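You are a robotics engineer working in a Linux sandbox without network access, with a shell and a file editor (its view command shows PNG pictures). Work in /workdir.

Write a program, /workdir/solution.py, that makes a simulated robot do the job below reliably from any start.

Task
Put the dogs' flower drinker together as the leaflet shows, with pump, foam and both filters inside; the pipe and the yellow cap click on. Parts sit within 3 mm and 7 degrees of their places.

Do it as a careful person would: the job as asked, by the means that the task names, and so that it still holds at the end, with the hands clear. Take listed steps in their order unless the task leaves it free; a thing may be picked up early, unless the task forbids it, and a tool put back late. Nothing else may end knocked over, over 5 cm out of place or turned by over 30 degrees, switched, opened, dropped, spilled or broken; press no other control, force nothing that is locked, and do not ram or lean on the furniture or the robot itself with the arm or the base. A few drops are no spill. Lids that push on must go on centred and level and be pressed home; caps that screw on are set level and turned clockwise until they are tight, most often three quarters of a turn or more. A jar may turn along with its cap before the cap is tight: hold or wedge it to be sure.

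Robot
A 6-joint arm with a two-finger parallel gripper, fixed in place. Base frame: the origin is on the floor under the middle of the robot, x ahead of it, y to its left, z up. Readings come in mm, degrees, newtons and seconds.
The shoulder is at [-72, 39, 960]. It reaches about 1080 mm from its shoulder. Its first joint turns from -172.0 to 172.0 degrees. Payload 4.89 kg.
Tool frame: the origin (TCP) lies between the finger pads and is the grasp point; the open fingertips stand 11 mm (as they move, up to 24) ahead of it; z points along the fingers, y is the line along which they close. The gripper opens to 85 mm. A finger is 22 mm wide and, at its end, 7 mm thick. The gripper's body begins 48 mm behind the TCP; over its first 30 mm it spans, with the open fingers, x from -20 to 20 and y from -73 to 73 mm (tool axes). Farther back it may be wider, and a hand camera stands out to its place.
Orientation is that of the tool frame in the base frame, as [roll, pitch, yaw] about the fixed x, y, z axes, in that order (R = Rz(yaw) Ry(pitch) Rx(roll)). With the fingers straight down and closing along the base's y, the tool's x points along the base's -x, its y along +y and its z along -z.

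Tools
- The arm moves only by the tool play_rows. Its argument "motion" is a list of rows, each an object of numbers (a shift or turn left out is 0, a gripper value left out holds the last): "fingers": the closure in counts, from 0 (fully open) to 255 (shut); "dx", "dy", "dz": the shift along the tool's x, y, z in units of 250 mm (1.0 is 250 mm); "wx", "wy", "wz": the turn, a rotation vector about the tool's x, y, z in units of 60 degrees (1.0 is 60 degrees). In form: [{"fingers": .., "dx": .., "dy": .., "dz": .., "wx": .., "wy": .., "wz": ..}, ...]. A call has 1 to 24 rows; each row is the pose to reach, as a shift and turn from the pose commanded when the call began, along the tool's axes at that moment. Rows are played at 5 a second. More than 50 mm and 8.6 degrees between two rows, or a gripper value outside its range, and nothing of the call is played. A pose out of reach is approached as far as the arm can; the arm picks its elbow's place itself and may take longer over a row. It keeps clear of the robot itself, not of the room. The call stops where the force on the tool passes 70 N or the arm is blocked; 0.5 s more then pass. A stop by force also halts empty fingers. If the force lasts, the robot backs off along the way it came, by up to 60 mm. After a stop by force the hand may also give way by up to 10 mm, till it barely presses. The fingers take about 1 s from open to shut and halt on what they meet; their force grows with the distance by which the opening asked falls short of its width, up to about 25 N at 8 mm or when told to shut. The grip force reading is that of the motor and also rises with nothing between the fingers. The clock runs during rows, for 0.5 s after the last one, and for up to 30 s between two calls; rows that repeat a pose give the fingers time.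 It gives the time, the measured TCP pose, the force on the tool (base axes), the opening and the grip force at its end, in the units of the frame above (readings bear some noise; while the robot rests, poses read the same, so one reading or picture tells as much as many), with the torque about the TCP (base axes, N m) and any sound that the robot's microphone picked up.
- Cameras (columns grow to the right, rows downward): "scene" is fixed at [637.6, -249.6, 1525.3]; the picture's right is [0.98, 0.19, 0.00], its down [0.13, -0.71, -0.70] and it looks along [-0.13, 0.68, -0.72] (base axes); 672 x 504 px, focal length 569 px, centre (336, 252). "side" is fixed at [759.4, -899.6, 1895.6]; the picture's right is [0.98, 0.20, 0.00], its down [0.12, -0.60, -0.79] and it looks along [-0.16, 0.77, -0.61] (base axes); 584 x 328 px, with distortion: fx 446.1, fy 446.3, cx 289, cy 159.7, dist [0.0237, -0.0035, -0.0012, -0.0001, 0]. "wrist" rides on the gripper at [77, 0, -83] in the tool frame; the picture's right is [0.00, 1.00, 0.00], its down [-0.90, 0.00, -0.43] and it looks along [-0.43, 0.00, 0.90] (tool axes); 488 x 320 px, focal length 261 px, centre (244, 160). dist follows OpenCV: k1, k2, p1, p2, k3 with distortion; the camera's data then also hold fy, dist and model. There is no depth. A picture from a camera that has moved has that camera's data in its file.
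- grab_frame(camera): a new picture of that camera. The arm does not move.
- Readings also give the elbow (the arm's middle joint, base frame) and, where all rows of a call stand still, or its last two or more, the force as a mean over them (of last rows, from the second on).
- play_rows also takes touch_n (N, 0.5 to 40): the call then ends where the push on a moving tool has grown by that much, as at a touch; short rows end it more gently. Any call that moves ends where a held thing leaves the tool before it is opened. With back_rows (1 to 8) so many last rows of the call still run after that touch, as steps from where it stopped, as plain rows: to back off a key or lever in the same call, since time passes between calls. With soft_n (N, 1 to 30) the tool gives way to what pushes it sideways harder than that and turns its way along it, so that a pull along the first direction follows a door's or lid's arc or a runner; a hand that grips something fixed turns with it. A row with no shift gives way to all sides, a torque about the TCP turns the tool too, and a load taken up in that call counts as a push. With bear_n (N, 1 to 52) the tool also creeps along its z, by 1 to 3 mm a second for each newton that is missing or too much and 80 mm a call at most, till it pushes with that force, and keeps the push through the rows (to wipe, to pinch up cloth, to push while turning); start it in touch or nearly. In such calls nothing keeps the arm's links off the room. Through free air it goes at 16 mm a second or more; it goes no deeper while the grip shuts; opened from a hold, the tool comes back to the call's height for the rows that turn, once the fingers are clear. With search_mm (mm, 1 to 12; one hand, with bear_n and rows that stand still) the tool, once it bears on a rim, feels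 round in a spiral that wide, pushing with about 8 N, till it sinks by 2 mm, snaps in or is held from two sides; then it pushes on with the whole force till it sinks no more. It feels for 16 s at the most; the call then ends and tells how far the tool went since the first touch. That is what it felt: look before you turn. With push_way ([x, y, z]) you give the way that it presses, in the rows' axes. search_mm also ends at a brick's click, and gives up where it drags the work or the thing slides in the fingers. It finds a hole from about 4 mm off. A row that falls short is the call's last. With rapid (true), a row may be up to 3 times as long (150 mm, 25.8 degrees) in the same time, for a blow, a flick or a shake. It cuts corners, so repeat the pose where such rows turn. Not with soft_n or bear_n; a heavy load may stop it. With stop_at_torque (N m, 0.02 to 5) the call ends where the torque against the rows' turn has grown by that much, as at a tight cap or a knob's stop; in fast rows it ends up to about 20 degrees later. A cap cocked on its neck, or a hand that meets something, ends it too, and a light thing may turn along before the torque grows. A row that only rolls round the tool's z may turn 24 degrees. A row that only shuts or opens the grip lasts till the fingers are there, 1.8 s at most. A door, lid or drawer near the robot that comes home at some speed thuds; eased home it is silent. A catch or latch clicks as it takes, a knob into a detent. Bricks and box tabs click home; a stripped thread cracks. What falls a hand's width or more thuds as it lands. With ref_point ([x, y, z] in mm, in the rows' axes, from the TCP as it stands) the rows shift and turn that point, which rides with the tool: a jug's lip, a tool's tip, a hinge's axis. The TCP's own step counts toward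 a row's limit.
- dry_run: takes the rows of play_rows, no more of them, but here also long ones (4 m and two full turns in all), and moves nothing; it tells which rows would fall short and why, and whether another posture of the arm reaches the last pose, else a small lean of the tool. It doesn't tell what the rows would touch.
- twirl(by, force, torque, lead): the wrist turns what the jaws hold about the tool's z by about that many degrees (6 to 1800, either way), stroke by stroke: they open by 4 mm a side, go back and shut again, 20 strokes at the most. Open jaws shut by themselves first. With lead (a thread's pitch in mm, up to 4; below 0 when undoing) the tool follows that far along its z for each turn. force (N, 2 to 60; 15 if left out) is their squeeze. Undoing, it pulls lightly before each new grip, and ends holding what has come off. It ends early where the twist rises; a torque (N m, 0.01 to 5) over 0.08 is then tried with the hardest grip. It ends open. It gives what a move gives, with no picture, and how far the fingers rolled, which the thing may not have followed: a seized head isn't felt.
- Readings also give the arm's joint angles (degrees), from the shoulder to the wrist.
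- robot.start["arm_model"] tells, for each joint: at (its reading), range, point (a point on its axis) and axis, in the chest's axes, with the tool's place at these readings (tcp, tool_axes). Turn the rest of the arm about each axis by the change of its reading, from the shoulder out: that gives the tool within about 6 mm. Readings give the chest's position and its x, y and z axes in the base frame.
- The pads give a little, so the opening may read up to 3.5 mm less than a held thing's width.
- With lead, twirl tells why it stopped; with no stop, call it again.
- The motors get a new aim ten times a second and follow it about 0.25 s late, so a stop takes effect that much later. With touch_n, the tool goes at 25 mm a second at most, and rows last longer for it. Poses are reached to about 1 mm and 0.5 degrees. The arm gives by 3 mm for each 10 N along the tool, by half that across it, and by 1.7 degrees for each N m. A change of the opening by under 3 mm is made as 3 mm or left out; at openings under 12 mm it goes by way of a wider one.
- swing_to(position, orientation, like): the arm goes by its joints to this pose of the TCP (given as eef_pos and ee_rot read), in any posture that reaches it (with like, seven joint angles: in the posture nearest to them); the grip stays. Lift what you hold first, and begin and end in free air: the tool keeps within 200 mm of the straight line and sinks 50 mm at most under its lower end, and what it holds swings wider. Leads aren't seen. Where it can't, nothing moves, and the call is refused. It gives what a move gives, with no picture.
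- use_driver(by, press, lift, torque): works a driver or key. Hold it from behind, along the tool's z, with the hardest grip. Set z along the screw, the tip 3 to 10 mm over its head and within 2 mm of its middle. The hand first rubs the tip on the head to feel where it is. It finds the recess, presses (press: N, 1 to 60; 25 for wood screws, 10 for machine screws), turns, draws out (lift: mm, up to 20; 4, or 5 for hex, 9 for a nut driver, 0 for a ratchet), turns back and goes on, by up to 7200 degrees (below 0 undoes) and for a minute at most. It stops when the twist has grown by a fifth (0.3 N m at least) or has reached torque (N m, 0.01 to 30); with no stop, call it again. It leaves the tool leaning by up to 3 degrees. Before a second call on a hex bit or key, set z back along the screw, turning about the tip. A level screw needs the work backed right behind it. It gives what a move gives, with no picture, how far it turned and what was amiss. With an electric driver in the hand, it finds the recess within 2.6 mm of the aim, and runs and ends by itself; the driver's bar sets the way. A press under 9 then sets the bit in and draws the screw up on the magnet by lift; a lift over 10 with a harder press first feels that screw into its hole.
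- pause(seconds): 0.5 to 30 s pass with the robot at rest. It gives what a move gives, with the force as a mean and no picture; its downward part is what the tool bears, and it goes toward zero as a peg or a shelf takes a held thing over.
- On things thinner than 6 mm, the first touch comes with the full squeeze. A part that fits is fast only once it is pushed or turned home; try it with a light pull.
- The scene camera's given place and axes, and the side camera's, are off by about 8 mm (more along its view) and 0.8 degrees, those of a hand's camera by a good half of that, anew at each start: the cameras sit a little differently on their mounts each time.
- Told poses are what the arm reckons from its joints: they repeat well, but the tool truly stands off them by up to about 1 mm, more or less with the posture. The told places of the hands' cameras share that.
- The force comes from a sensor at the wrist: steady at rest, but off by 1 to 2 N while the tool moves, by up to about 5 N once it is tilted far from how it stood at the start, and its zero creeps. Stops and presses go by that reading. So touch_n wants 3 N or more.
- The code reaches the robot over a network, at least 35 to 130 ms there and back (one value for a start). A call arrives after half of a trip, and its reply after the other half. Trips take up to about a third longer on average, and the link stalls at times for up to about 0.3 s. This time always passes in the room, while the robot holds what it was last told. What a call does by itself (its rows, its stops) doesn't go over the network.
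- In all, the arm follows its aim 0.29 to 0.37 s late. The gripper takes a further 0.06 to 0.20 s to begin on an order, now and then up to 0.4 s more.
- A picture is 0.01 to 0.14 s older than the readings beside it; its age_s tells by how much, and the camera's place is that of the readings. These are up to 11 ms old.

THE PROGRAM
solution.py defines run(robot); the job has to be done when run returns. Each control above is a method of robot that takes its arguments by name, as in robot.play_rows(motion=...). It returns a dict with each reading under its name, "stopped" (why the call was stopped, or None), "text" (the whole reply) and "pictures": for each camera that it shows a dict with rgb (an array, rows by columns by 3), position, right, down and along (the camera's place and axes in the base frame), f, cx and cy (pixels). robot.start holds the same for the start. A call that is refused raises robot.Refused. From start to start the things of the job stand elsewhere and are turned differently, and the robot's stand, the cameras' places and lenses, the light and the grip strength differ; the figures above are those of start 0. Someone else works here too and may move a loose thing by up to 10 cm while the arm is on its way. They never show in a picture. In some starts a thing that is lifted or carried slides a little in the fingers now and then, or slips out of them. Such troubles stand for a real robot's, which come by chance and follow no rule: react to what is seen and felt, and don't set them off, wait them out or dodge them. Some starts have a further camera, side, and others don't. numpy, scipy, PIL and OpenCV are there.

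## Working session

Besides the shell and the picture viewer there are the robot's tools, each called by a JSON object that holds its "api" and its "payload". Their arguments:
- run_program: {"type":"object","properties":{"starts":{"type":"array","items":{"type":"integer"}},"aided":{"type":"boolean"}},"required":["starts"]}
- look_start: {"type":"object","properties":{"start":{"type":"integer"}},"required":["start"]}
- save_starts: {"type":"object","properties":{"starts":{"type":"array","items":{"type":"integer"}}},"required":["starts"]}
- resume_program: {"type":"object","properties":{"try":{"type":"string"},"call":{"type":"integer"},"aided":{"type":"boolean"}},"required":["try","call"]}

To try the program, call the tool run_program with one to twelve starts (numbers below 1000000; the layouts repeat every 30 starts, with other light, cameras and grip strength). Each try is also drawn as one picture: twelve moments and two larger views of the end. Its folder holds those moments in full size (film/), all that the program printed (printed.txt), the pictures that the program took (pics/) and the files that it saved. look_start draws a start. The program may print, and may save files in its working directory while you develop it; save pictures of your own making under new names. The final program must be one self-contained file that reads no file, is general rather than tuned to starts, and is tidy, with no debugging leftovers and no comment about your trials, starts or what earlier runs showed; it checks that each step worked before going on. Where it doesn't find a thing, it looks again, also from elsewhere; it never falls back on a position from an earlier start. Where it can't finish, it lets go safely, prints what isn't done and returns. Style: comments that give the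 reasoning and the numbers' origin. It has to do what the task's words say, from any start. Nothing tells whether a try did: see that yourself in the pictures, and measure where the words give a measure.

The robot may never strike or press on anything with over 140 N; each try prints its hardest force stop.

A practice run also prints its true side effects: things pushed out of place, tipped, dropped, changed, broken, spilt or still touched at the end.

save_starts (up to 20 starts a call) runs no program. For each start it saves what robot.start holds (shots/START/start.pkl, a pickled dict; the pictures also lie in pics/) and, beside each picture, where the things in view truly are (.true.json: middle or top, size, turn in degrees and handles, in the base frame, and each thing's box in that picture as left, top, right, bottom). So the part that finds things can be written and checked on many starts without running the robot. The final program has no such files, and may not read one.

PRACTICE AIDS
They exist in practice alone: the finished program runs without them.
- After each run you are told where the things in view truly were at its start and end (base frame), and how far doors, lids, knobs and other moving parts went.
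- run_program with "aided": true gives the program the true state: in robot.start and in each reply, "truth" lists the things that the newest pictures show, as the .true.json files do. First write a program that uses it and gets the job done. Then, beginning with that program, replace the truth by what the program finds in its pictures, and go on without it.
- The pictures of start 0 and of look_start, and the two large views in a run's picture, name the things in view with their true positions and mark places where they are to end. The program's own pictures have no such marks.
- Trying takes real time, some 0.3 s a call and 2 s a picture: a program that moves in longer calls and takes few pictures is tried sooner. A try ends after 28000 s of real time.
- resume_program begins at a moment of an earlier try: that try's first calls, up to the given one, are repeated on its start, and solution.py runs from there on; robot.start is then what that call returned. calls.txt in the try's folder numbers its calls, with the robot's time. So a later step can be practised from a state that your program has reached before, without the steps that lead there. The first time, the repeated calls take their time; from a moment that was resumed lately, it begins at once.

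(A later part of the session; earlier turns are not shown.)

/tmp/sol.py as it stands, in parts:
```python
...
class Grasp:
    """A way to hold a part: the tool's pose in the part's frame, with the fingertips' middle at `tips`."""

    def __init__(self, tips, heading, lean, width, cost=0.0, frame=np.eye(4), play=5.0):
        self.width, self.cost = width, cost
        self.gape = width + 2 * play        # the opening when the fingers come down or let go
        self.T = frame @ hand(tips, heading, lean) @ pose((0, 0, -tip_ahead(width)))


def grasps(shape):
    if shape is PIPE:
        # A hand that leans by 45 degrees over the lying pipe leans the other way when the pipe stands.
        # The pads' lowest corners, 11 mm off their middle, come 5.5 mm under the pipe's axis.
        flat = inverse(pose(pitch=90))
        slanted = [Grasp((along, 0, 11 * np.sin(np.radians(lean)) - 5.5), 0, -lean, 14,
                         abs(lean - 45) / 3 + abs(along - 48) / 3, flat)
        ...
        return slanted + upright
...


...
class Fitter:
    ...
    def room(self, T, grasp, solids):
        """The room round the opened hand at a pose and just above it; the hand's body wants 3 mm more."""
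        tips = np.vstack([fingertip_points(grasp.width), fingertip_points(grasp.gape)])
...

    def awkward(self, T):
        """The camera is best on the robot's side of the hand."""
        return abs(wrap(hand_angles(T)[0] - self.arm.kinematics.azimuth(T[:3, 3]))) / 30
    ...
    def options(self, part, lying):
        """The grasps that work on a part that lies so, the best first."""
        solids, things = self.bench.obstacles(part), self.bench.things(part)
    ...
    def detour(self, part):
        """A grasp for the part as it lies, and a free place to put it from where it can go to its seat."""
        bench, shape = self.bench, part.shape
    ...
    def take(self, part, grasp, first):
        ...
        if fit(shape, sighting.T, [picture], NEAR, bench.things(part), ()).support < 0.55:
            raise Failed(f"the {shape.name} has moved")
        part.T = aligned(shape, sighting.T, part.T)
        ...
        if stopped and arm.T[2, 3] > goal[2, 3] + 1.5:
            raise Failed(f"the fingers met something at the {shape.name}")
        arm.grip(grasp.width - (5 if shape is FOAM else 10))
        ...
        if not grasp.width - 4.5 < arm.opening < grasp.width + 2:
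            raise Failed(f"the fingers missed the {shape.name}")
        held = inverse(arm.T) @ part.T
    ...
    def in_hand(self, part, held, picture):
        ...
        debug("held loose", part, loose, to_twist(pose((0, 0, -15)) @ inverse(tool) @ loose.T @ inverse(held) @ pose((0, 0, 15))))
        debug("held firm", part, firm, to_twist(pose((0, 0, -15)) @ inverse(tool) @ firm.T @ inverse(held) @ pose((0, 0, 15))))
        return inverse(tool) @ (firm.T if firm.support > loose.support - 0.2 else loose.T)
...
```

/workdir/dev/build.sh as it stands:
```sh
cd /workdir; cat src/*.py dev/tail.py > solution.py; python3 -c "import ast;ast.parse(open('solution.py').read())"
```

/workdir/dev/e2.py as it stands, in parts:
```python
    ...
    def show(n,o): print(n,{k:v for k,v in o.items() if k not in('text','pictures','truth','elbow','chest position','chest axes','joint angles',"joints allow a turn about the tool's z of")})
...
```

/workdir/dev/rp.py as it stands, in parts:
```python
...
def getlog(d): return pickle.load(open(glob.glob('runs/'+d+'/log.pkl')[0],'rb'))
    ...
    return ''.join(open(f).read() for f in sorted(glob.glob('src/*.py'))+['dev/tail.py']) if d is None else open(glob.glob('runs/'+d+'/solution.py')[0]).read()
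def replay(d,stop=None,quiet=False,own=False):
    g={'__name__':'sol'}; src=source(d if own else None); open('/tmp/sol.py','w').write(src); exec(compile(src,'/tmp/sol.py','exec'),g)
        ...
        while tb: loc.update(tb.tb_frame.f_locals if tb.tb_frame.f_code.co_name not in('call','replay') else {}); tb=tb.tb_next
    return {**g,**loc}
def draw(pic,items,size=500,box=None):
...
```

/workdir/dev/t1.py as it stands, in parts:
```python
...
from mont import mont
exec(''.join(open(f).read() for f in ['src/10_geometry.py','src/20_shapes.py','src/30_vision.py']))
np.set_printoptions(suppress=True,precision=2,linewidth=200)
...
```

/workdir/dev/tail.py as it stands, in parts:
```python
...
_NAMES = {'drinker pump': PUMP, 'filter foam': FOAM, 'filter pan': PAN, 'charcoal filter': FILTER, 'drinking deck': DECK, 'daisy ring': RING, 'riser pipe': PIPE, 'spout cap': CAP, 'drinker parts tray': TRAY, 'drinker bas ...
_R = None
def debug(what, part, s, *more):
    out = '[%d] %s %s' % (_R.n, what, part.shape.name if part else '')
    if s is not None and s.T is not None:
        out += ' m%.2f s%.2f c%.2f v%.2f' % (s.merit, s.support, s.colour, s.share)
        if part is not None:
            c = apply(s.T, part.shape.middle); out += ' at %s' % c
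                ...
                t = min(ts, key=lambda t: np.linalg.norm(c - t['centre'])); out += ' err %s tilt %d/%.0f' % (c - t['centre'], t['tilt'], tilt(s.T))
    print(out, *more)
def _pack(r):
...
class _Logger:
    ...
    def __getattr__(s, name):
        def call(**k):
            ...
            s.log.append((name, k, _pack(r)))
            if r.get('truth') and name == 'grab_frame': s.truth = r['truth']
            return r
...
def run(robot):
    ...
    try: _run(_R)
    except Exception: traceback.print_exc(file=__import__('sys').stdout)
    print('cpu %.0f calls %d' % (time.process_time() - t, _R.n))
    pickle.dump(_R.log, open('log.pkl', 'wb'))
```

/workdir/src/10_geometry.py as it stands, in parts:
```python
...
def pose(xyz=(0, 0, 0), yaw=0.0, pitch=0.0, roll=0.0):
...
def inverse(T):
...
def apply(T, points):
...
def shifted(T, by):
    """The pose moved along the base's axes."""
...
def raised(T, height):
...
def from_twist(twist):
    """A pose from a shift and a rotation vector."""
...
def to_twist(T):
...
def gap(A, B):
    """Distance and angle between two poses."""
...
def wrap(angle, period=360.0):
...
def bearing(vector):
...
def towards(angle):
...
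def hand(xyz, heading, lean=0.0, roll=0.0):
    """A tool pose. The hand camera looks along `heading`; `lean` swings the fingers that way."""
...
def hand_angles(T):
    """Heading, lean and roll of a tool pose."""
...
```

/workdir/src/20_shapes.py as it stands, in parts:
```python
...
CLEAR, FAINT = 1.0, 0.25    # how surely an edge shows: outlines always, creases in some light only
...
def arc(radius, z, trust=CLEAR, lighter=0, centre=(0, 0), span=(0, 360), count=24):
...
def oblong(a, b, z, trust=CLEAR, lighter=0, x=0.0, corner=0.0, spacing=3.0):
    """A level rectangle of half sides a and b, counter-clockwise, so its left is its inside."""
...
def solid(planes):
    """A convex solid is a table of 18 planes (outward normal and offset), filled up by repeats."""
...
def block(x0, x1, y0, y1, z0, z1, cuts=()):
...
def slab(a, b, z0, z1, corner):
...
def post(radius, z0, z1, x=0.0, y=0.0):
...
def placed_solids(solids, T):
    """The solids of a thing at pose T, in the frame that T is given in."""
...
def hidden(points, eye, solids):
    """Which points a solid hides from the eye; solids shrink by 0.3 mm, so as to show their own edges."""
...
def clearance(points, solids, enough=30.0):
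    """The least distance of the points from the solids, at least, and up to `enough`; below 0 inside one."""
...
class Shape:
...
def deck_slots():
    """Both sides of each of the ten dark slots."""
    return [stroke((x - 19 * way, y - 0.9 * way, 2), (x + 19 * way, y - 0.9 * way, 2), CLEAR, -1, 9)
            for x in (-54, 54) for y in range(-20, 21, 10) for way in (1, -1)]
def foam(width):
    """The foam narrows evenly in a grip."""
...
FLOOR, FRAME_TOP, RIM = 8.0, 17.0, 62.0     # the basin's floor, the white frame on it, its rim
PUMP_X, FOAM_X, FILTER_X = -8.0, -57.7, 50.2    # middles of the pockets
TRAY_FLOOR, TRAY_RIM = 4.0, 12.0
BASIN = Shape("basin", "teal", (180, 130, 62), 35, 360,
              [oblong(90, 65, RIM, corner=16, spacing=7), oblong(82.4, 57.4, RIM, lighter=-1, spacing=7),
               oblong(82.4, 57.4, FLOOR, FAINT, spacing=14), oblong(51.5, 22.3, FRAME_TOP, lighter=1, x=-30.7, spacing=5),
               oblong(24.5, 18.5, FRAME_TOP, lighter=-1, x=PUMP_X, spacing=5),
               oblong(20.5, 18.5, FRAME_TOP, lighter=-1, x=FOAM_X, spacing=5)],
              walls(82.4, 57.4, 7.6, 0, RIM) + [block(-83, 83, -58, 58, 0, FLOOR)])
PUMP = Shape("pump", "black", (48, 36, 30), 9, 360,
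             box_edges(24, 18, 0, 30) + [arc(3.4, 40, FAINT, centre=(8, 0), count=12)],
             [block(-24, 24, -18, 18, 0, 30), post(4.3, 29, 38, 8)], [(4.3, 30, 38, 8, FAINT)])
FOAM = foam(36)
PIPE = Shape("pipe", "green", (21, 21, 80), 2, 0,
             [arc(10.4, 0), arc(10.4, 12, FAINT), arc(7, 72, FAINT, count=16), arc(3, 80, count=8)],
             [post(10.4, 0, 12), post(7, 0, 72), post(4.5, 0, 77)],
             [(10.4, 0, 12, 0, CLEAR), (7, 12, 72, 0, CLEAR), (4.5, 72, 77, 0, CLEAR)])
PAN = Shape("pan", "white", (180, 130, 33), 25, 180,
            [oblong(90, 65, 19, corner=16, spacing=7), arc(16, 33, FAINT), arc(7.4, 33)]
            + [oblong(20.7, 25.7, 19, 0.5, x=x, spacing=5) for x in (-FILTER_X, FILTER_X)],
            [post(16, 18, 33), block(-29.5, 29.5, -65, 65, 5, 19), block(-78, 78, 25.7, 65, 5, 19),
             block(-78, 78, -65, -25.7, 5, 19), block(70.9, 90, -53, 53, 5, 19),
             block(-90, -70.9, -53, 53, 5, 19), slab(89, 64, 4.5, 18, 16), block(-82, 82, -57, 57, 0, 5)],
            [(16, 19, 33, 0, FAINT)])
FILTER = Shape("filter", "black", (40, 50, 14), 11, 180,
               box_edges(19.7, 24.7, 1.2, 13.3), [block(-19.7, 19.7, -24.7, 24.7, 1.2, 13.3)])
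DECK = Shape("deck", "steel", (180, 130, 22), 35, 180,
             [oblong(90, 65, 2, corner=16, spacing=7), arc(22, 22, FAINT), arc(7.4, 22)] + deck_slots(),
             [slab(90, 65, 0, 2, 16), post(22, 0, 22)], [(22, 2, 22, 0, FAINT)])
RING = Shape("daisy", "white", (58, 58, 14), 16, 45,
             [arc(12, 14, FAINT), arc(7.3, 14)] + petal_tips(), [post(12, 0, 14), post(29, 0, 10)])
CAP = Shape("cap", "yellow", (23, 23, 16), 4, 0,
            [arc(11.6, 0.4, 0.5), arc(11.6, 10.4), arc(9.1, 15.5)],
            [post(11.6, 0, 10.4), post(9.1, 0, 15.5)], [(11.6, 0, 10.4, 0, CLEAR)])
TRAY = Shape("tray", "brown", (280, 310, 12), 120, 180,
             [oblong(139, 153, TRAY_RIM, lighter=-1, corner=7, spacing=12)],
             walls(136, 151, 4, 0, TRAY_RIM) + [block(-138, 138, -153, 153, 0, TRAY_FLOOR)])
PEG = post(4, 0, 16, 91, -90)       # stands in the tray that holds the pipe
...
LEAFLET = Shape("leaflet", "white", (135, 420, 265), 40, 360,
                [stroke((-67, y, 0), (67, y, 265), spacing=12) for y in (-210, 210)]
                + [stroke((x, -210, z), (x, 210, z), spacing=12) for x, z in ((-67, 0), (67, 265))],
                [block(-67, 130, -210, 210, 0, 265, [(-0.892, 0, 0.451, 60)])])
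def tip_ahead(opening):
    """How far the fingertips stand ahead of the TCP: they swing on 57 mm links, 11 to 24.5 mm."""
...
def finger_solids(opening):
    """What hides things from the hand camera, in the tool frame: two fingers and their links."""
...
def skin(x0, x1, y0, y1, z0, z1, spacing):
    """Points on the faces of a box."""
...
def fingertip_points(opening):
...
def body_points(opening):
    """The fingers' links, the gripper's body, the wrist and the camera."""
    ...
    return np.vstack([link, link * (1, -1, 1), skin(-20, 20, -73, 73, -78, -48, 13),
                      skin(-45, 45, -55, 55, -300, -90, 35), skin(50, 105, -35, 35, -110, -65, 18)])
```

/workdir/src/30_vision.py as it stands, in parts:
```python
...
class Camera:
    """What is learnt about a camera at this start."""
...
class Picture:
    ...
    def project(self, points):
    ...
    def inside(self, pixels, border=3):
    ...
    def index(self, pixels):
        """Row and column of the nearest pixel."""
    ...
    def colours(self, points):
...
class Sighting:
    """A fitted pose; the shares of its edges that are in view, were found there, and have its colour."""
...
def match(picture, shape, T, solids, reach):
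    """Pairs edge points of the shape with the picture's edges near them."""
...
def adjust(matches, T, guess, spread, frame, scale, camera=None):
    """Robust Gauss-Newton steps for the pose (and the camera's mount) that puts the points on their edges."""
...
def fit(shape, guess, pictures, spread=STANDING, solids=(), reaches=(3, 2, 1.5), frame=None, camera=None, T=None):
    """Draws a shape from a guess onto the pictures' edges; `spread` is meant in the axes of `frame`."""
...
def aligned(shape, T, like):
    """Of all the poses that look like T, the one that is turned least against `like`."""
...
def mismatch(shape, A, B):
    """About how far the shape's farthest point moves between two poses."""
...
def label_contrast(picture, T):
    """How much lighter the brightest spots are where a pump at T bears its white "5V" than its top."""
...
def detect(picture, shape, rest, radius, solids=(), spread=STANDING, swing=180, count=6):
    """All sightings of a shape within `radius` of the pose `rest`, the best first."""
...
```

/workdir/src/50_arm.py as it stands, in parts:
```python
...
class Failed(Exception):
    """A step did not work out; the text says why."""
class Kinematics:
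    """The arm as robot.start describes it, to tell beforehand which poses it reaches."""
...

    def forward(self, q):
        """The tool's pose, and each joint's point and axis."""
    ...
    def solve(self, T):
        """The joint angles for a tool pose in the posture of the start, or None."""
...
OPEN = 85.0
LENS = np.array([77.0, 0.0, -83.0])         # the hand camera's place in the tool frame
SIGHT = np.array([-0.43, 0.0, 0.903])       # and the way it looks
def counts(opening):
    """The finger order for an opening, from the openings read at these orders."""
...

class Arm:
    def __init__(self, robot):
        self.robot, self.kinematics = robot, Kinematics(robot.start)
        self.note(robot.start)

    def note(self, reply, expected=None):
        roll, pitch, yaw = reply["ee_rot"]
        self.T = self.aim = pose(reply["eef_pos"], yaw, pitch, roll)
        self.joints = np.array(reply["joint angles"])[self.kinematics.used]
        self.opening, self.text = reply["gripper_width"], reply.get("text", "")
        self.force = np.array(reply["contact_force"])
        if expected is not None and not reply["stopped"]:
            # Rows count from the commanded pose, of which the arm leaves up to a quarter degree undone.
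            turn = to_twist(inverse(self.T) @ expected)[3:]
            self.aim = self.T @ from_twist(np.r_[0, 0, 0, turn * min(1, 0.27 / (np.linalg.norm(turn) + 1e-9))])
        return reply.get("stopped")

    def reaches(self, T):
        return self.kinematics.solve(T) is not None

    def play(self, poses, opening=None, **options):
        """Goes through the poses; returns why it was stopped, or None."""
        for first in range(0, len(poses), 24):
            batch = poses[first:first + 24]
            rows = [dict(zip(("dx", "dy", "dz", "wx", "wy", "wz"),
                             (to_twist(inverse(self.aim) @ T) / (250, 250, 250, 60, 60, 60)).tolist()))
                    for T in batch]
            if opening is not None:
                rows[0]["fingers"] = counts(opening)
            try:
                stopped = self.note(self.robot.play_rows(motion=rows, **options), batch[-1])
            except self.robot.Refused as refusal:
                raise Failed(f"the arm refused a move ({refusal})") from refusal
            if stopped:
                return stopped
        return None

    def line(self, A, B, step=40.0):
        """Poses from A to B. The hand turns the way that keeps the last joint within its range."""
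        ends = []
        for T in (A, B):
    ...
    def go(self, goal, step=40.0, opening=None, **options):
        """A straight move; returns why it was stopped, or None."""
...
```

View /workdir/runs/009_start29/film.png

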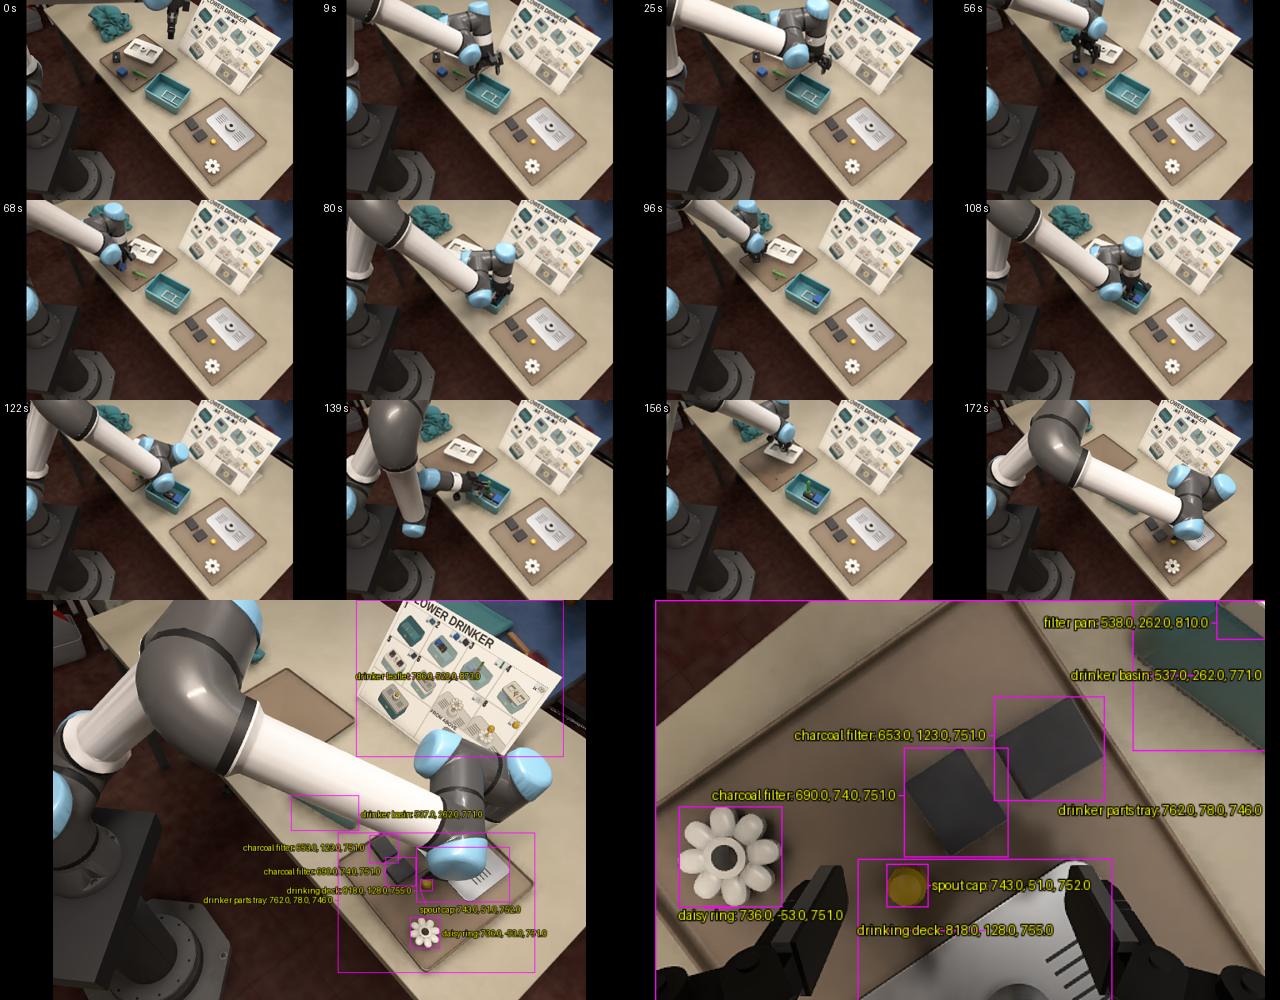

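```bash
cd /workdir; export OMP_NUM_THREADS=1; python3 - <<'E'
import sys; sys.path[:0]=['dev']
from rp import *
L=getlog('009_start29'); print({k:v for k,v in L[62][2].items() if k not in('text','truth')})
s=open('src/20_shapes.py').read()
a=s.index('PAN = Shape'); b=s.index('FILTER = Shape')
s=s[:a]+'''PAN = Shape("pan", "white", (180, 130, 33), 25, 180,
            [oblong(90, 65, 20.2, corner=16, spacing=7), arc(16, 33.6, FAINT), arc(7.4, 33.6)]
            + [oblong(20.7, 25.7, 20.2, 0.5, x=x, spacing=5) for x in (-FILTER_X, FILTER_X)],
            [post(16, 19, 33.5), block(-29.5, 29.5, -65, 65, 8, 20), block(-78, 78, 25.7, 65, 8, 20),
             block(-78, 78, -65, -25.7, 8, 20), block(70.9, 90, -53, 53, 8, 20),
             block(-90, -70.9, -53, 53, 8, 20), block(-82, 82, -57, 57, 0, 6)],
            [(16, 20, 33, 0, FAINT)])
'''+s[b:]
s=s.replace('''[oblong(90, 65, 2, corner=16, spacing=7), arc(22, 22, FAINT), arc(7.4, 22)] + deck_slots(),
             [slab(90, 65, 0, 2, 16), post(22, 0, 22)], [(22, 2, 22, 0, FAINT)])''','''[oblong(90, 64.9, 4, corner=16, spacing=7), arc(22, 22.4, FAINT), arc(7.4, 22.4)] + deck_slots(),
             [slab(90, 65, 0, 4, 16), post(22, 0, 22)], [(22, 4, 22, 0, FAINT)])''')
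s=s.replace("y - 0.9 * way, 2), (x + 19 * way, y - 0.9 * way, 2)","y - 0.9 * way, 4.4), (x + 19 * way, y - 0.9 * way, 4.4)")
s=s.replace('(23, 23, 16)','(23, 23, 17)')
s=s.replace("skin(-45, 45, -55, 55, -300, -90, 35)","skin(-45, 45, -55, 55, -200, -90, 28)")
open('src/20_shapes.py','w').write(s)

s=open('src/50_arm.py').read()
a=s.index('class Arm:')
s=s[:a]+'''class Arm:
    def __init__(self, robot):
        self.robot, self.kinematics = robot, Kinematics(robot.start)
        self.heard = ""
        self.note(robot.start)

    def note(self, reply, expected=None):
        roll, pitch, yaw = reply["ee_rot"]
        self.T = self.aim = pose(reply["eef_pos"], yaw, pitch, roll)
        self.joints = np.array(reply["joint angles"])[self.kinematics.used]
        self.opening, self.lift = reply["gripper_width"], reply["contact_force"][2]
        self.heard += str(reply.get("heard", ""))
        if expected is not None and not reply["stopped"]:
            # Rows count from the commanded pose, of which the arm leaves up to a quarter degree undone.
            turn = to_twist(inverse(self.T) @ expected)[3:]
            self.aim = self.T @ from_twist(np.r_[0, 0, 0, turn * min(1, 0.27 / (np.linalg.norm(turn) + 1e-9))])
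        return reply.get("stopped")

    def reaches(self, T, solids):
        """Whether the arm gets there, with the housings of its wrist joints (radius 60 mm) free."""
        q = self.kinematics.solve(T)
        if q is None:
            return False
        housings = np.vstack([self.kinematics.forward(q)[1][3:5], apply(T, (0, 0, -242))])
        return clearance(housings, solids, 80) >= 80

    def play(self, poses, opening=None, **options):
        """Goes through the poses; returns why it was stopped, or None."""
        for first in range(0, len(poses), 24):
            batch = poses[first:first + 24]
            rows = [dict(zip(("dx", "dy", "dz", "wx", "wy", "wz"),
                             (to_twist(inverse(self.aim) @ T) / (250, 250, 250, 60, 60, 60)).tolist()))
                    for T in batch]
            if opening is not None:
                rows[0]["fingers"] = counts(opening)
            try:
                stopped = self.note(self.robot.play_rows(motion=rows, **options), batch[-1])
            except self.robot.Refused as refusal:
                raise Failed(f"the arm refused a move ({refusal})") from refusal
            if stopped:
                return stopped
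        return None

    def line(self, A, B, step=40.0):
        """Poses from A to B. The hand turns the way that keeps the last joint within its range."""
        ends = []
        for T in (A, B):
            angles, q = hand_angles(T), self.kinematics.solve(T)
            q = self.joints if q is None else q
            angles[0] += 360 * round((q[0] - q[5] - angles[0]) / 360)
            ends.append(np.r_[T[:3, 3], angles])
        change = ends[1] - ends[0]
        count = int(max(np.linalg.norm(change[:3]) / step, np.abs(change[3:]).sum() / 7.5)) + 1
        return [hand(v[:3], *v[3:]) for v in ends[0] + np.arange(1, count + 1)[:, None] / count * change]

    def move(self, poses, opening=None, **options):
        """A move that is meant to meet nothing."""
        stopped = self.play(poses, opening, **options)
        if stopped:
            raise Failed(f"a move was {stopped}")

    def rise(self, height):
        self.move(self.line(self.aim, raised(self.aim, height), 12))

    def lower(self, goal, force):
        """Goes toward a pose until the tool meets something with that force."""
        return self.play(self.line(self.aim, goal, 5), touch_n=force)

    def press(self, force, seconds, **options):
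        """Pushes straight down, then eases off again: the arm yields half a millimetre for each newton."""
        idle, down = self.lift, self.T[:3, :3].T @ (0, 0, -1)
        self.play([self.aim] * round(5 * seconds), bear_n=force, push_way=down.tolist(), **options)
        for _ in range(3):
            if self.lift > idle + 3:
                self.play([raised(self.aim, 0.35 * (self.lift - idle))] * 2)

    def grip(self, opening):
        self.play([self.aim] * 2, opening)

    def travel(self, goal, solids, load=np.empty((0, 3)), opening=None):
        """Up, over everything in the way, and down: a move that ends downward ends true sideways."""
        points = np.vstack([fingertip_points(round(self.opening))[::5], fingertip_points(opening or 0)[::5],
                            body_points(OPEN), load])
        start = self.aim
        for detour, rise in itertools.product((False, True), range(0, 400, 20)):
            height = min(start[2, 3], goal[2, 3]) + rise
            corners = [raised(start, max(0, height - start[2, 3])), raised(goal, max(6, height - goal[2, 3]))]
            if detour:      # at half its reach the arm can turn the hand any way
                inward = [shifted(T, -self.kinematics.outward(T[:3, 3], 600)) for T in corners]
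                corners[1:1] = inward
            way = [T for A, B in itertools.pairwise(corners) for T in self.line(A, B)]
            # The arm cuts the corners of its rows by up to 15 mm.
            if (all(clearance(apply(T, points), solids) > 18 for T in corners[:1] + way)
                    and all(self.reaches(T, solids) for T in way[1:])):
                up = self.line(start, corners[0]) if height > start[2, 3] + 1 else []
                return self.move(up + way + self.line(corners[-1], goal, 25), opening)
        raise Failed("there is no free way")
'''
s=s.replace('''    def forward(self, q):''','''    def outward(self, point, radius):
        """How far a point lies outside a circle round the first joint, as a vector."""
        return (np.linalg.norm((point - self.points[0])[:2]) - radius) * towards(self.azimuth(point))

    def forward(self, q):''')
open('src/50_arm.py','w').write(s)
E
cat > src/60_bench.py <<'E'


# ------------------------------------------------------------------------------------------------
# The bench: what stands where, and how the robot finds that out
# ------------------------------------------------------------------------------------------------

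class Part:
    def __init__(self, shape, x=0.0, z=0.0):
        self.shape, self.seat = shape, pose((x, 0, z))      # its place in the basin's frame
        self.fitted = False
        self.T = None           # where it lies while it is loose, if that is known
        self.trace = None       # where it last was, seen or held


def rests(shape):
    """The ways a part may lie on a level floor, the usual one first."""
    if shape is PIPE:       # on its collar and its far end
        return [pose((0, 0, 8.8), pitch=93.2) @ pose((0, 0, -40))]
    return [np.eye(4)]


def levelled(shape, T, height):
    """The nearest pose in which a part rests on a level floor at that height."""
    rest = max(rests(shape), key=lambda R: R[2, :3] @ T[2, :3])
    turn = T[:3, :3] @ rest[:3, :3].T
    yaw = np.degrees(np.arctan2(turn[1, 0] - turn[0, 1], turn[0, 0] + turn[1, 1]))
    flat = pose((0, 0, height), yaw) @ rest
    return shifted(flat, (apply(T, shape.middle) - apply(flat, shape.middle)) * (1, 1, 0))


LEVEL = np.array([20, 20, 0.02, 0.01, 0.01, 10])    # a thing on a floor whose height is known
ROUGH = np.array([20, 20, 3, 1, 1, 10])             # on the table or in a tray
LEANING = np.array([20, 20, 3, 3, 3, 10])           # or on a tray's rim


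class Bench:
    def __init__(self, robot, arm, parts):
        self.robot, self.arm, self.parts = robot, arm, parts
        self.cameras = {name: Camera() for name in robot.start["pictures"]}
        self.basin, self.trays, self.rims, self.fixtures = None, [], [], []

    @property
    def table(self):
        return self.basin[2, 3]

    def place_of(self, part):
        return self.basin @ part.seat if part.fitted else part.T

    def things(self, but=None):
        """The solids of the basin and of all parts, but for one."""
        return [s for part in self.parts if part is not but and self.place_of(part) is not None
                for s in placed_solids(part.shape.solids, self.place_of(part))]

    def obstacles(self, but=None):
        return self.things(but) + self.rims + self.fixtures + [solid((0, 0, 1, self.table))]

    def floor(self, point):
        """The height of the table or tray under a point."""
        in_tray = any((abs(apply(inverse(T), point))[:2] < TRAY.size[:2] / 2).all() for T in self.trays)
        return self.table + TRAY_FLOOR * in_tray

    def summit(self):
        """The height of the drinker as far as it is built."""
        return self.table + max(p.seat[2, 3] + p.shape.size[2] for p in self.parts if p.fitted)

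    def snap(self, name="wrist"):
        fingers = placed_solids(finger_solids(self.arm.opening), self.arm.T) if name == "wrist" else ()
        return Picture(self.robot.grab_frame(camera=name)["pictures"][name], self.cameras[name], fingers)

    def view(self, point, distance, turn=0.0, lean=-22.0):
        """A hand picture of a point, from the pose nearest to the wanted one that is in reach and free."""
        heading, solids = self.arm.kinematics.azimuth(point) + turn, self.obstacles()
        body = np.vstack([fingertip_points(OPEN), body_points(OPEN)])
        changes = itertools.product((0, 30, 60, 120), (0, -30, 30, -60, 60, -turn), (0, 8, -8, 16, -16, 26, 38, 50))
        for farther, aside, more in sorted(changes, key=lambda c: c[0] + abs(c[1]) / 2 + 2 * abs(c[2])):
            T = hand((0, 0, 0), heading + aside, lean + more)
            T = shifted(T, point - apply(T, LENS + (distance + farther) * SIGHT))
            if clearance(apply(T, body), solids) > 25 and all(self.arm.reaches(raised(T, h), solids) for h in (0, 20)):
                self.arm.travel(T, solids, opening=OPEN)
                return self.snap()
        raise Failed("no view of that place is in reach")

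    def balance(self, picture):
        """Takes out a camera's colour cast by the table top round the basin, whose beige is known."""
        ring = apply(self.basin, oblong(115, 90, 0, spacing=20)[:, :3])
        ring = ring[picture.inside(picture.project(ring)) & ~hidden(ring, picture.place[:3, 3], self.things())]
        if len(ring):
            tone = np.log(picture.colours(ring) + 6)
            picture.camera.gain *= np.exp((0.01, 0, -0.13) - np.median(tone - tone[:, 1:2], 0))

    def find_basin(self):
        """The basin and the leaflet, to about 25 mm, by a fixed camera."""
        for name in [n for n in ("scene", "side") if n in self.cameras]:
            picture = self.snap(name)
            found = detect(picture, BASIN, pose((600, 400, 740)), 500, spread=np.array([20, 20, 10, 1, 1, 10]))
            if found and found[0].merit > 0.6:
                break
        else:
            raise Failed("the basin was not found")
        self.basin = pose(found[0].T[:3, 3], bearing(found[0].T[:3, 0]))
        self.balance(picture)
        azimuth = self.arm.kinematics.azimuth(self.basin[:3, 3])
        behind = pose(self.basin[:3, 3] + 260 * towards(azimuth), azimuth)
        found = detect(picture, LEAFLET, behind, 250, spread=np.array([30, 30, 5, 1, 1, 10]), swing=45)
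        debug("leaflet", None, found[0] if found else None)
        if found and found[0].support > 0.7:
            self.fixtures += placed_solids(LEAFLET.solids, found[0].T)
        else:
            for aside in (-150, 150):
                self.fixtures += placed_solids(LEAFLET.solids, behind @ pose((-60, aside, 0)))

    def calibrate(self):
        """The hand camera's true mount and the basin's true place, from views all round the basin."""
        camera, pictures, matches = self.cameras["wrist"], [], []
        camera.correction = np.eye(4)
        free, tilted = np.array([50, 50, 20, 0.01, 0.01, 20]), np.array([20, 20, 10, 1, 1, 10])
        for turn, lean, distance in ((0, -15, 330), (90, -22, 210), (140, 0, 250), (0, 22, 210),
                                     (-90, -22, 210), (-140, 0, 250)):
            picture = self.view(apply(self.basin, BASIN.middle), distance, turn, lean)
            if pictures:
                found = detect(picture, BASIN, self.basin, 25, spread=tilted, swing=5, count=4)
            else:
                found = [s for rise in (-16, 0, 16)
                         for s in detect(picture, BASIN, raised(self.basin, rise), 150, spread=tilted, count=4)]
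            best = max(found, key=lambda s: s.merit, default=Sighting(None))
            debug("calibrate", self.parts[0], best)
            if best.merit < 0.6:
                raise Failed("the basin is not where it was")
            if not pictures:
                self.basin = pose(best.T[:3, 3], bearing(best.T[:3, 0]))
                self.balance(picture)
            pictures.append(picture)
            matches.append(match(picture, BASIN, best.T, (), 1.5))
            for scale in (5, 0.5):
                self.basin = adjust(matches, self.basin, self.basin, free, pose(self.basin[:3, 3]), scale, camera)
        whole = fit(BASIN, self.basin, pictures, free, reaches=(1.5, 1.5, 1.5), camera=camera)
        debug("calibrated", self.parts[0], whole, [round(fit(BASIN, whole.T, [p], reaches=()).support, 2) for p in pictures], to_twist(camera.correction))
        if min(fit(BASIN, whole.T, [p], reaches=()).support for p in pictures) < 0.7:
            raise Failed("the basin has moved between the views")
        self.basin = whole.T

    def lid(self):
        """The topmost of basin, pan and deck: its edges show where the drinker stands."""
        return [p for p in self.parts if p.fitted and p.shape in (BASIN, PAN, DECK)][-1]

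    def follow(self, pictures, covers=(), guess=None):
        """Brings the drinker's place up to date; False if the pictures show that it is not there."""
        lid = self.lid()
        place = self.place_of(lid) if guess is None else guess
        solids = [s for p in self.parts if p.fitted and p is not lid
                  for s in placed_solids(p.shape.solids, place @ inverse(lid.seat) @ p.seat)]
        sighting = fit(lid.shape, place, pictures, LEVEL, solids + list(covers), (4, 3, 2, 1.5))
        debug("follow", lid, sighting, to_twist(inverse(self.place_of(lid)) @ sighting.T))
        if sighting.share > 0.3 and sighting.support > 0.6:
            self.basin = sighting.T @ inverse(lid.seat)
        return sighting.support > 0.6 or sighting.share < 0.15

    def refind_drinker(self):
        """Looks for the drinker from farther and farther away, in case it has been moved."""
        lid = self.lid()
        for distance, turn in ((260, 0), (420, 0), (420, 90), (420, -90)):
            picture = self.view(self.place_of(lid)[:3, 3], distance, turn, -10)
            if self.follow([picture]):
                return
            for sighting in detect(picture, lid.shape, self.place_of(lid), 160, spread=LEVEL)[:1]:
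                if self.follow([picture], guess=aligned(lid.shape, sighting.T, self.place_of(lid))):
                    self.follow([self.view(self.place_of(lid)[:3, 3], 230)])
                    return
        raise Failed("the drinker was not found again")

    def plausible(self, part, sighting, picture):
        """No thing lies inside another, and only the pump's right end bears its label."""
        points = apply(sighting.T, np.vstack([part.shape.edges[:, :3], part.shape.middle]))
        return (clearance(points, self.things(part)) > -4
                and (part.shape is not PUMP or label_contrast(picture, sighting.T) > 1.45))

    def spot(self, part, picture, centre, radius):
        """The best sighting of a loose part within `radius` of a place."""
        guess = pose((*centre[:2], self.table + TRAY_FLOOR)) @ rests(part.shape)[0]
        found = detect(picture, part.shape, guess, radius, self.things(part), ROUGH, count=8)
        return next((s for s in found if self.plausible(part, s, picture)), Sighting(None))

    def beside(self, side):
        """About the middle of the tray to the basin's left (1) or right (-1)."""
        azimuth = self.arm.kinematics.azimuth(self.basin[:3, 3])
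        return self.basin[:3, 3] + 300 * towards(azimuth + 90 * side) - 40 * towards(azimuth)

    def survey(self):
        """Looks at the trays on both sides of the basin, and notes all parts that show."""
        centres = [self.beside(-1), self.beside(1)]
        pictures = [self.view(centre, 430, -20 * side, -15) for centre, side in zip(centres, (-1, 1))]
        for part in sorted(self.parts[1:], key=lambda p: -p.shape.size.prod()):
            best = max((self.spot(part, *view, 280) for view in zip(pictures, centres)), key=lambda s: s.merit)
            if best.merit > 0.6:
                part.T = best.T
            debug("survey", part, best)
        across = self.arm.kinematics.azimuth(self.basin[:3, 3]) - 90
        for picture, centre in zip(pictures, centres):
            found = detect(picture, TRAY, pose(centre, across), 180, self.things(), swing=45)
            if found and found[0].support > 0.5:
                self.trays.append(found[0].T)
                self.rims += placed_solids(TRAY.solids[:4] + [PEG] * (centre is centres[1]), found[0].T)
                self.fixtures += placed_solids(TRAY.solids[4:], found[0].T)
            debug("tray", None, found[0] if found else None)

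    def close_look(self, part, rough):
        """A picture from straight above that confirms a loose part at or near a pose, or None."""
        shape = part.shape
        part.trace = apply(rough, shape.middle)
        picture = self.view(part.trace, 170 + shape.reach / 2)
        found = detect(picture, shape, rough, 10, self.things(part), LEANING, swing=12, count=3)
        best = next((s for s in found if self.plausible(part, s, picture)), Sighting(None))
        if best.merit < 0.75:
            best = max(best, self.spot(part, picture, part.trace, 140), key=lambda s: s.merit)
        debug("close", part, best)
        part.T = best.T if best.merit > 0.6 else None
        return picture if best.merit > 0.6 else None

    def locate(self, part):
        """Finds a loose part: where it was, else round there, else all over the table. Returns a close picture."""
        picture = part.T is not None and self.close_look(part, part.T)
        if picture:
            return picture
        places = [self.beside(1), self.beside(-1), self.basin[:3, 3]]
        if part.trace is not None:
            trace = np.r_[part.trace[:2], self.table]
            places = [trace] + sorted(places, key=lambda place: np.linalg.norm(place - trace))
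        for turn, place in itertools.product((0, 70, -70), places):
            best = self.spot(part, self.view(place, 380, turn, -10), place, 300)
            debug("search", part, best)
            picture = best.merit > 0.45 and self.close_look(part, best.T)
            if picture:
                return picture
        raise Failed(f"the {part.shape.name} was not found")

    def settle(self, part, first, last):
        """Fixes a loose part's pose from two close pictures; the later one has the say on where it lies."""
        shape, things = part.shape, self.things(part)
        free = fit(shape, part.T, [first, last], LEANING, things, (4, 3, 2, 1.5))
        flat = levelled(shape, free.T, self.floor(free.T[:3, 3]))
        rested = mismatch(shape, flat, free.T) < 2.5 + 0.04 * shape.reach
        sighting = fit(shape, flat if rested else free.T, [last], LEVEL, things, (4, 3, 2, 1.5))
        debug("settle", part, sighting, "free %.2f" % free.support, to_twist(inverse(flat) @ free.T), rested)
        if sighting.merit < 0.5:
            raise Failed(f"the {shape.name} has moved")
        part.T = aligned(shape, sighting.T, part.T)
E
cat > src/70_fitter.py <<'E'


# ------------------------------------------------------------------------------------------------
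# Taking and fitting parts
# ------------------------------------------------------------------------------------------------

class Grasp:
    """A way to hold a part: the tool's pose in the part's frame, with the fingertips' middle at `tips`."""

    def __init__(self, tips, heading, lean, width, cost=0.0, frame=np.eye(4), play=5.0):
        self.width, self.cost = width, cost
        self.gape = width + 2 * play        # the opening when the fingers come down or let go
        self.T = frame @ hand(tips, heading, lean) @ pose((0, 0, -tip_ahead(width)))


def grasps(shape):
    if shape is PIPE:
        # A hand that leans by 45 degrees over the lying pipe leans the other way when the pipe stands.
        # The pads' lowest corners, 11 mm off their middle, come 5.5 mm under the pipe's axis.
        flat = inverse(pose(pitch=90))
        slanted = [Grasp((along, 0, 11 * np.sin(np.radians(lean)) - 5.5), 0, -lean, 14,
                         abs(lean - 45) / 3 + abs(along - 48) / 3, flat)
                   for lean in (45, 37, 53) for along in (48, 40, 56)]
        upright = [Grasp((along, 0, -depth), heading, 3, width, cost, flat, 3.5) for heading in (0, 180)
                   for along, depth, width, cost in ((36, 5, 14, 10), (56, 4.5, 14, 15), (6, 7, 20.8, 15),
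                                                     (6, 1.5, 20.8, 30), (-1, 1.5, 20.8, 35), (13, 1.5, 20.8, 35))]
        return slanted + upright
    around = range(0, 360, 15)
    # Headings, width, height of the fingertips over the part's underside, cost.
    kinds = {PUMP: [((0, 180), 36, 12.5, 0)], FOAM: [((0, 180), 36, 12.5, 0)],
             PAN: [(around, 32, 22, 0)], DECK: [(around, 44, 7, 0)],
             FILTER: [((0, 180), 50, 6, 0), ((0, 180), 50, 9, 10), ((90, 270), 40, 6, 20), ((90, 270), 40, 9, 25)],
             RING: [(np.arange(22.5, 360, 45), 55.5, 2.5, 0)], CAP: [(around, 23.2, 3, 0)]}[shape]
    return [Grasp((0, 0, low + 11 * abs(np.sin(np.radians(lean)))), heading, lean, width,
                  cost + abs(lean) + 6 * (5 - play), play=play)
            for headings, width, low, cost in kinds for heading in headings
            for lean in (0, 10, -10, 20, -20) for play in (5, 2.5)]


class Hold:
    """A part in the fingers."""

    def __init__(self, part, grasp, T, opening):
        self.part, self.grasp, self.opening = part, grasp, opening
        self.T = T              # its pose in the tool frame
        self.origin = part.T    # where it was taken from

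    @property
    def points(self):
        return apply(self.T, self.part.shape.edges[::3, :3])


SLID = np.array([6, 1, 6, 1, 8, 1])         # how a part may shift in the fingers, in the tool's axes
UNMOVED = np.array([1, 1, 0.5, 0.3, 0.3, 0.3])


class Fitter:
    def __init__(self, arm, bench):
        self.arm, self.bench, self.hold = arm, bench, None
        self.grasps = {part.shape: grasps(part.shape) for part in bench.parts[1:]}

    def room(self, T, grasp, solids):
        """The room round the opened hand at a pose and just above it; the hand's body wants 3 mm more."""
        tips = np.vstack([fingertip_points(grasp.width), fingertip_points(grasp.gape)])
        return min(min(clearance(apply(raised(T, rise), tips), solids, 5),
                       clearance(apply(raised(T, rise), body_points(grasp.gape)), solids, 8) - 3)
                   for rise in (0, 15, 45))

    def awkward(self, T):
        """The camera is best on the robot's side of the hand."""
        return abs(wrap(hand_angles(T)[0] - self.arm.kinematics.azimuth(T[:3, 3]))) / 30

    def usable(self, T, grasp, solids):
        return (T[2, 2] < -0.45 and self.room(T, grasp, solids) > 0.2
                and all(self.arm.reaches(raised(T, rise), solids) for rise in (0, 100)))

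    def options(self, part, lying):
        """The grasps that work on a part that lies so, the best first."""
        solids, things = self.bench.obstacles(part), self.bench.things(part)
        tight = []
        for grasp in sorted(self.grasps[part.shape], key=lambda g: g.cost + self.awkward(lying @ g.T)):
            if self.usable(lying @ grasp.T, grasp, solids):
                if self.room(lying @ grasp.T, grasp, things) > 2:
                    yield grasp
                else:
                    tight.append(grasp)
        yield from tight

    def drop(self, part, grasp):
        """How far over its seat a part is let go: a filter ends flush, so the fingers cannot follow it down."""
        if part.shape is not FILTER:
            return 0.0
        return FILTER.size[2] + 1 - apply(grasp.T, fingertip_points(grasp.width))[:, 2].min()

    def seat_for(self, part, grasp):
        """The handiest of the like poses in which a part may sit that suits a grasp, in the basin's frame."""
        basin, solids = raised(self.bench.basin, self.drop(part, grasp)), self.bench.obstacles(part)
        seats = [part.seat @ pose(yaw=yaw) for yaw in range(0, 360, part.shape.symmetry or 15)]
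        seats.sort(key=lambda seat: self.awkward(basin @ seat @ grasp.T))
        return next((seat for seat in seats if self.usable(basin @ seat @ grasp.T, grasp, solids)), None)

    def direct(self, part, lying):
        """The best grasp that works both where the part lies and at its seat, or None."""
        return next((g for g in self.options(part, lying) if self.seat_for(part, g) is not None), None)

    def free_places(self, part, near):
        """Poses in the trays in which a part lies clear of everything, the nearest first."""
        bench, shape = self.bench, part.shape
        solids = bench.things(part) + bench.rims
        spots = [apply(tray, (x, y, TRAY_FLOOR)) for tray in bench.trays
                 for x in range(-90, 91, 30) for y in range(-105, 106, 30)]
        for spot in sorted(spots, key=lambda spot: np.linalg.norm(spot - near)):
            for turn in (140, -140, 110, -110, 70, -70, 30, -30):
                T = pose(spot, self.arm.kinematics.azimuth(spot) + turn) @ rests(shape)[0]
                footprint = apply(T, skin(*np.c_[shape.middle - shape.size / 2, shape.middle + shape.size / 2].ravel(), 10))
                if clearance(footprint * (1, 1, 0) + (0, 0, spot[2] + 3), solids) > min(22, 1000 / shape.reach):
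                    yield T

    def detour(self, part):
        """A grasp for the part as it lies, and a free place to put it from where it can go to its seat."""
        solids = self.bench.obstacles(part)
        for grasp in itertools.islice(self.options(part, part.T), 4):
            for T in itertools.islice(self.free_places(part, part.T[:3, 3]), 60):
                if self.usable(T @ grasp.T, grasp, solids) and self.direct(part, T):
                    return grasp, T
        raise Failed(f"the {part.shape.name} lies where no grasp works")

    def take(self, part, grasp, first):
        """Grips a part and lifts it. `first` is an earlier close picture of it."""
        arm, bench, shape = self.arm, self.bench, part.shape
        hover = 45 + shape.size[2] * (shape is not PIPE)
        arm.travel(raised(part.T @ grasp.T, hover), bench.obstacles(), opening=OPEN)
        planned = part.T
        bench.settle(part, first, bench.snap())
        goal = part.T @ grasp.T
        if mismatch(shape, planned, part.T) > 8:
            raise Failed(f"the {shape.name} has moved")
        arm.move([raised(goal, hover - 8)] * 4, grasp.gape)
        if arm.lower(goal, 5):
            if arm.T[2, 3] > goal[2, 3] + 1.5:
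                raise Failed(f"the fingers met something at the {shape.name}")
            arm.rise(0.6)
        # The full squeeze comes 8 mm under a thing's width; the foam is only held lightly.
        arm.grip(grasp.width - (4 if shape is FOAM else 10))
        debug("grip", part, None, arm.opening, hand_angles(goal), arm.T[:3, 3] - goal[:3, 3])
        if not grasp.width - (6 if shape is FOAM else 4) < arm.opening < grasp.width + 2:
            raise Failed(f"the fingers missed the {shape.name}")
        self.hold = Hold(part, grasp, inverse(arm.T) @ part.T, arm.opening)
        part.T = None
        arm.rise(40)

    def inspect(self, picture):
        """Brings the held part's pose in the fingers up to date."""
        hold, tool = self.hold, self.arm.T
        shape = foam(self.arm.opening) if hold.part.shape is FOAM else hold.part.shape
        pads = tool @ pose((0, 0, 15))
        slid = fit(shape, tool @ hold.T, [picture], SLID, reaches=(8, 5, 3, 2, 1.5), frame=pads)
        firm = fit(shape, tool @ hold.T, [picture], UNMOVED, reaches=(4, 3, 2, 1.5), frame=pads)
        debug("held slid", hold.part, slid, to_twist(inverse(pads) @ slid.T @ inverse(tool @ hold.T) @ pads))
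        debug("held firm", hold.part, firm, to_twist(inverse(pads) @ firm.T @ inverse(tool @ hold.T) @ pads))
        best = firm if firm.support > slid.support - 0.2 else slid
        if best.support < 0.45:
            raise Failed(f"the {shape.name} does not lie in the fingers as it should")
        hold.T = inverse(tool) @ best.T

    def release(self, height):
        self.arm.grip(self.hold.grasp.gape)
        self.hold.part.trace, self.hold = self.arm.T[:3, 3], None
        self.arm.rise(height)

    def lay_down(self, place):
        arm, hold = self.arm, self.hold
        arm.travel(raised(place @ inverse(hold.T), 30), self.bench.obstacles(), hold.points)
        arm.lower(raised(place @ inverse(hold.T), -3), 3)
        hold.part.T = levelled(hold.part.shape, arm.T @ hold.T, self.bench.floor(place[:3, 3]))
        self.release(45)

    def put(self):
        """Carries the held part to its seat, feels it home and lets go."""
        arm, bench, hold = self.arm, self.bench, self.hold
        part, shape = hold.part, hold.part.shape
        seat, drop = self.seat_for(part, hold.grasp), self.drop(part, hold.grasp)
        hover = bench.summit() + 20 - (bench.basin @ seat)[2, 3]
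        arm.travel(raised(bench.basin @ seat @ inverse(hold.T), hover), bench.obstacles(), hold.points)
        picture = bench.snap()
        self.inspect(picture)
        if not bench.follow([picture], placed_solids(shape.solids, arm.T @ hold.T)):
            raise Failed("the drinker has been moved")
        goal = raised(bench.basin @ seat @ inverse(hold.T), drop)
        arm.move(arm.line(arm.aim, raised(goal, hover - drop - 8)))
        arm.heard = ""
        stopped = arm.lower(raised(goal, -4), 6)
        off = lambda: to_twist(inverse(bench.basin @ seat) @ arm.T @ hold.T)  # debug(
        debug("down", part, None, stopped and stopped[18:50], off(), arm.lift, arm.heard)
        clicks = shape in (PIPE, CAP)
        if clicks and arm.T[2, 3] < goal[2, 3] + 15:
            arm.press(25, 2.5)
            debug("push", part, None, off(), arm.lift, arm.heard)
        for _ in range(2):
            if "snap" in arm.heard if clicks else arm.T[2, 3] < goal[2, 3] + 2.5:
                break
            arm.press(30 if clicks else 9, 1, search_mm=4)
            debug("search", part, None, off(), arm.lift, arm.heard, _R.log[-1][2]["text"][-200:])
            arm.lower(raised(arm.aim, goal[2, 3] - 4 - arm.T[2, 3]), 6)
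        if not ("snap" in arm.heard if clicks else arm.T[2, 3] < goal[2, 3] + 2.5):
            arm.rise(hover - (arm.T[2, 3] - goal[2, 3]))
            raise Failed(f"the {shape.name} did not go home")
        self.release(hover)

    def seated(self, part):
        """Whether two pictures show the part in its seat."""
        bench, shape = self.bench, part.shape
        part.T = bench.basin @ part.seat
        pictures = [bench.snap(), bench.view(apply(part.T, shape.middle), 200)]
        if shape not in (PAN, DECK):
            bench.follow(pictures, placed_solids(shape.solids, part.T))
        seat = bench.basin @ part.seat
        sighting = fit(shape, seat, pictures, LEANING, bench.things(part), (5, 3, 2, 1.5))
        part.T = aligned(shape, sighting.T, seat)
        distance, angle = gap(seat @ pose(shape.middle), part.T @ pose(shape.middle))
        debug("seated", part, sighting, to_twist(inverse(seat) @ part.T))
        return sighting.merit > 0.5 and distance < 2.5 and angle < 5

    def recover(self):
        """Leaves the hand empty and clear, whatever went wrong."""
        arm, hold = self.arm, self.hold
        if hold and arm.opening > hold.opening - 4:
            self.lay_down(hold.origin)
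        else:
            if hold:
                hold.part.trace, self.hold = arm.T[:3, 3], None
            arm.grip(min(OPEN, arm.opening + 8))
            arm.rise(40)

    def install(self, part):
        for _ in range(6):
            try:
                first = self.bench.locate(part)
                if part.shape is PIPE:
                    part.T = aligned(PIPE, part.T, pose(yaw=bearing(part.T[:3, 2]), pitch=90))
                grasp = self.direct(part, part.T)
                grasp, place = (grasp, None) if grasp else self.detour(part)
                self.take(part, grasp, first)
                if place is not None:
                    self.lay_down(place)
                    continue
                self.put()
                if self.seated(part):
                    part.fitted = True
                    return
                print(f"The {part.shape.name} does not sit right.")
            except Failed as failure:
                print(f"At the {part.shape.name}: {failure}.")
                self.recover()
                self.bench.refind_drinker()
        raise Failed(f"the {part.shape.name} could not be fitted")


def run(robot):
    parts = [Part(BASIN), Part(FOAM, FOAM_X, FLOOR), Part(PUMP, PUMP_X, FLOOR), Part(PIPE, 0, 38), Part(PAN, 0, 54),
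             Part(FILTER, -FILTER_X, 60), Part(FILTER, FILTER_X, 60), Part(DECK, 0, 74), Part(RING, 0, 96),
             Part(CAP, 0, 110)]
    parts[0].fitted = True
    arm = Arm(robot)
    bench = Bench(robot, arm, parts)
    fitter = Fitter(arm, bench)
    bench.find_basin()
    for _ in range(3):
        try:
            bench.calibrate()
            break
        except Failed as failure:
            print(f"While looking at the basin: {failure}.")
    bench.survey()
    for part in parts[1:]:
        fitter.install(part)
    print("DONE")
E
python3 - <<'E'
s=open('/workdir/dev/tail.py').read()
s=s.replace("    print(out, *more)","    _OUT.append(' '.join(map(str, (out, *more))))")
s=s.replace("_R = None\n","_R = None\n_OUT = []\n_print = print\ndef print(*a, **k):\n    _OUT.append('[%d] !! ' % _R.n + ' '.join(map(str, a))); _print('[%d]' % _R.n, *a, **k)\n")
s=s.replace("traceback.print_exc(file=__import__('sys').stdout)","print(traceback.format_exc()[-700:])")
s=s.replace("    pickle.dump","    open('debug.txt', 'w').write('\\n'.join(_OUT) + '\\n')\n    pickle.dump")
s=s.replace("            if r.get('truth') and","            if r.get('stopped') and 'as much as was asked' not in r['stopped'] or r.get('heard'): _OUT.append('[%d] >> %s | %s' % (s.n, r.get('stopped'), r.get('heard')))\n            if r.get('truth') and")
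open('/workdir/dev/tail.py','w').write(s)
s=open('/workdir/dev/rp.py').read()
s=s.replace("    return {**g,**loc}","    if not quiet: print('\\n'.join(g['_OUT'][-tail:]))\n    g['print']=print\n    return {**g,**loc}").replace("own=False):","own=False,tail=12):")
open('/workdir/dev/rp.py','w').write(s)
E
sh dev/build.sh
```

```text
{'stopped': None, 'time_s': 138.6, 'eef_pos': [518.7, 250.3, 839.7], 'ee_rot': [179.2, 54.5, -149.4], 'contact_force': [-0.9, 0.0, 22.2], 'mean force': [0.29, 0.17, 16.49], 'ft_torque': [-0.02, -0.01, 0.07], 'gripper_width': 13.9, 'grasp_force': 16.9, 'joint angles': [2.5, 38.2, 0.0, 146.0, 235.0, 66.7, -17.3], 'elbow': [323.0, 19.0, 1293.9], "joints allow a turn about the tool's z of": [190.0, -150.0], 'chest position': [-0.4, -0.2, 960.0], 'chest axes': [[1.0, 0.0, 0.0004], [0.0, 1.0, 0.0002], [-0.0004, -0.0002, 1.0]], 'heard': 'snap', 'pictures': {}}
```

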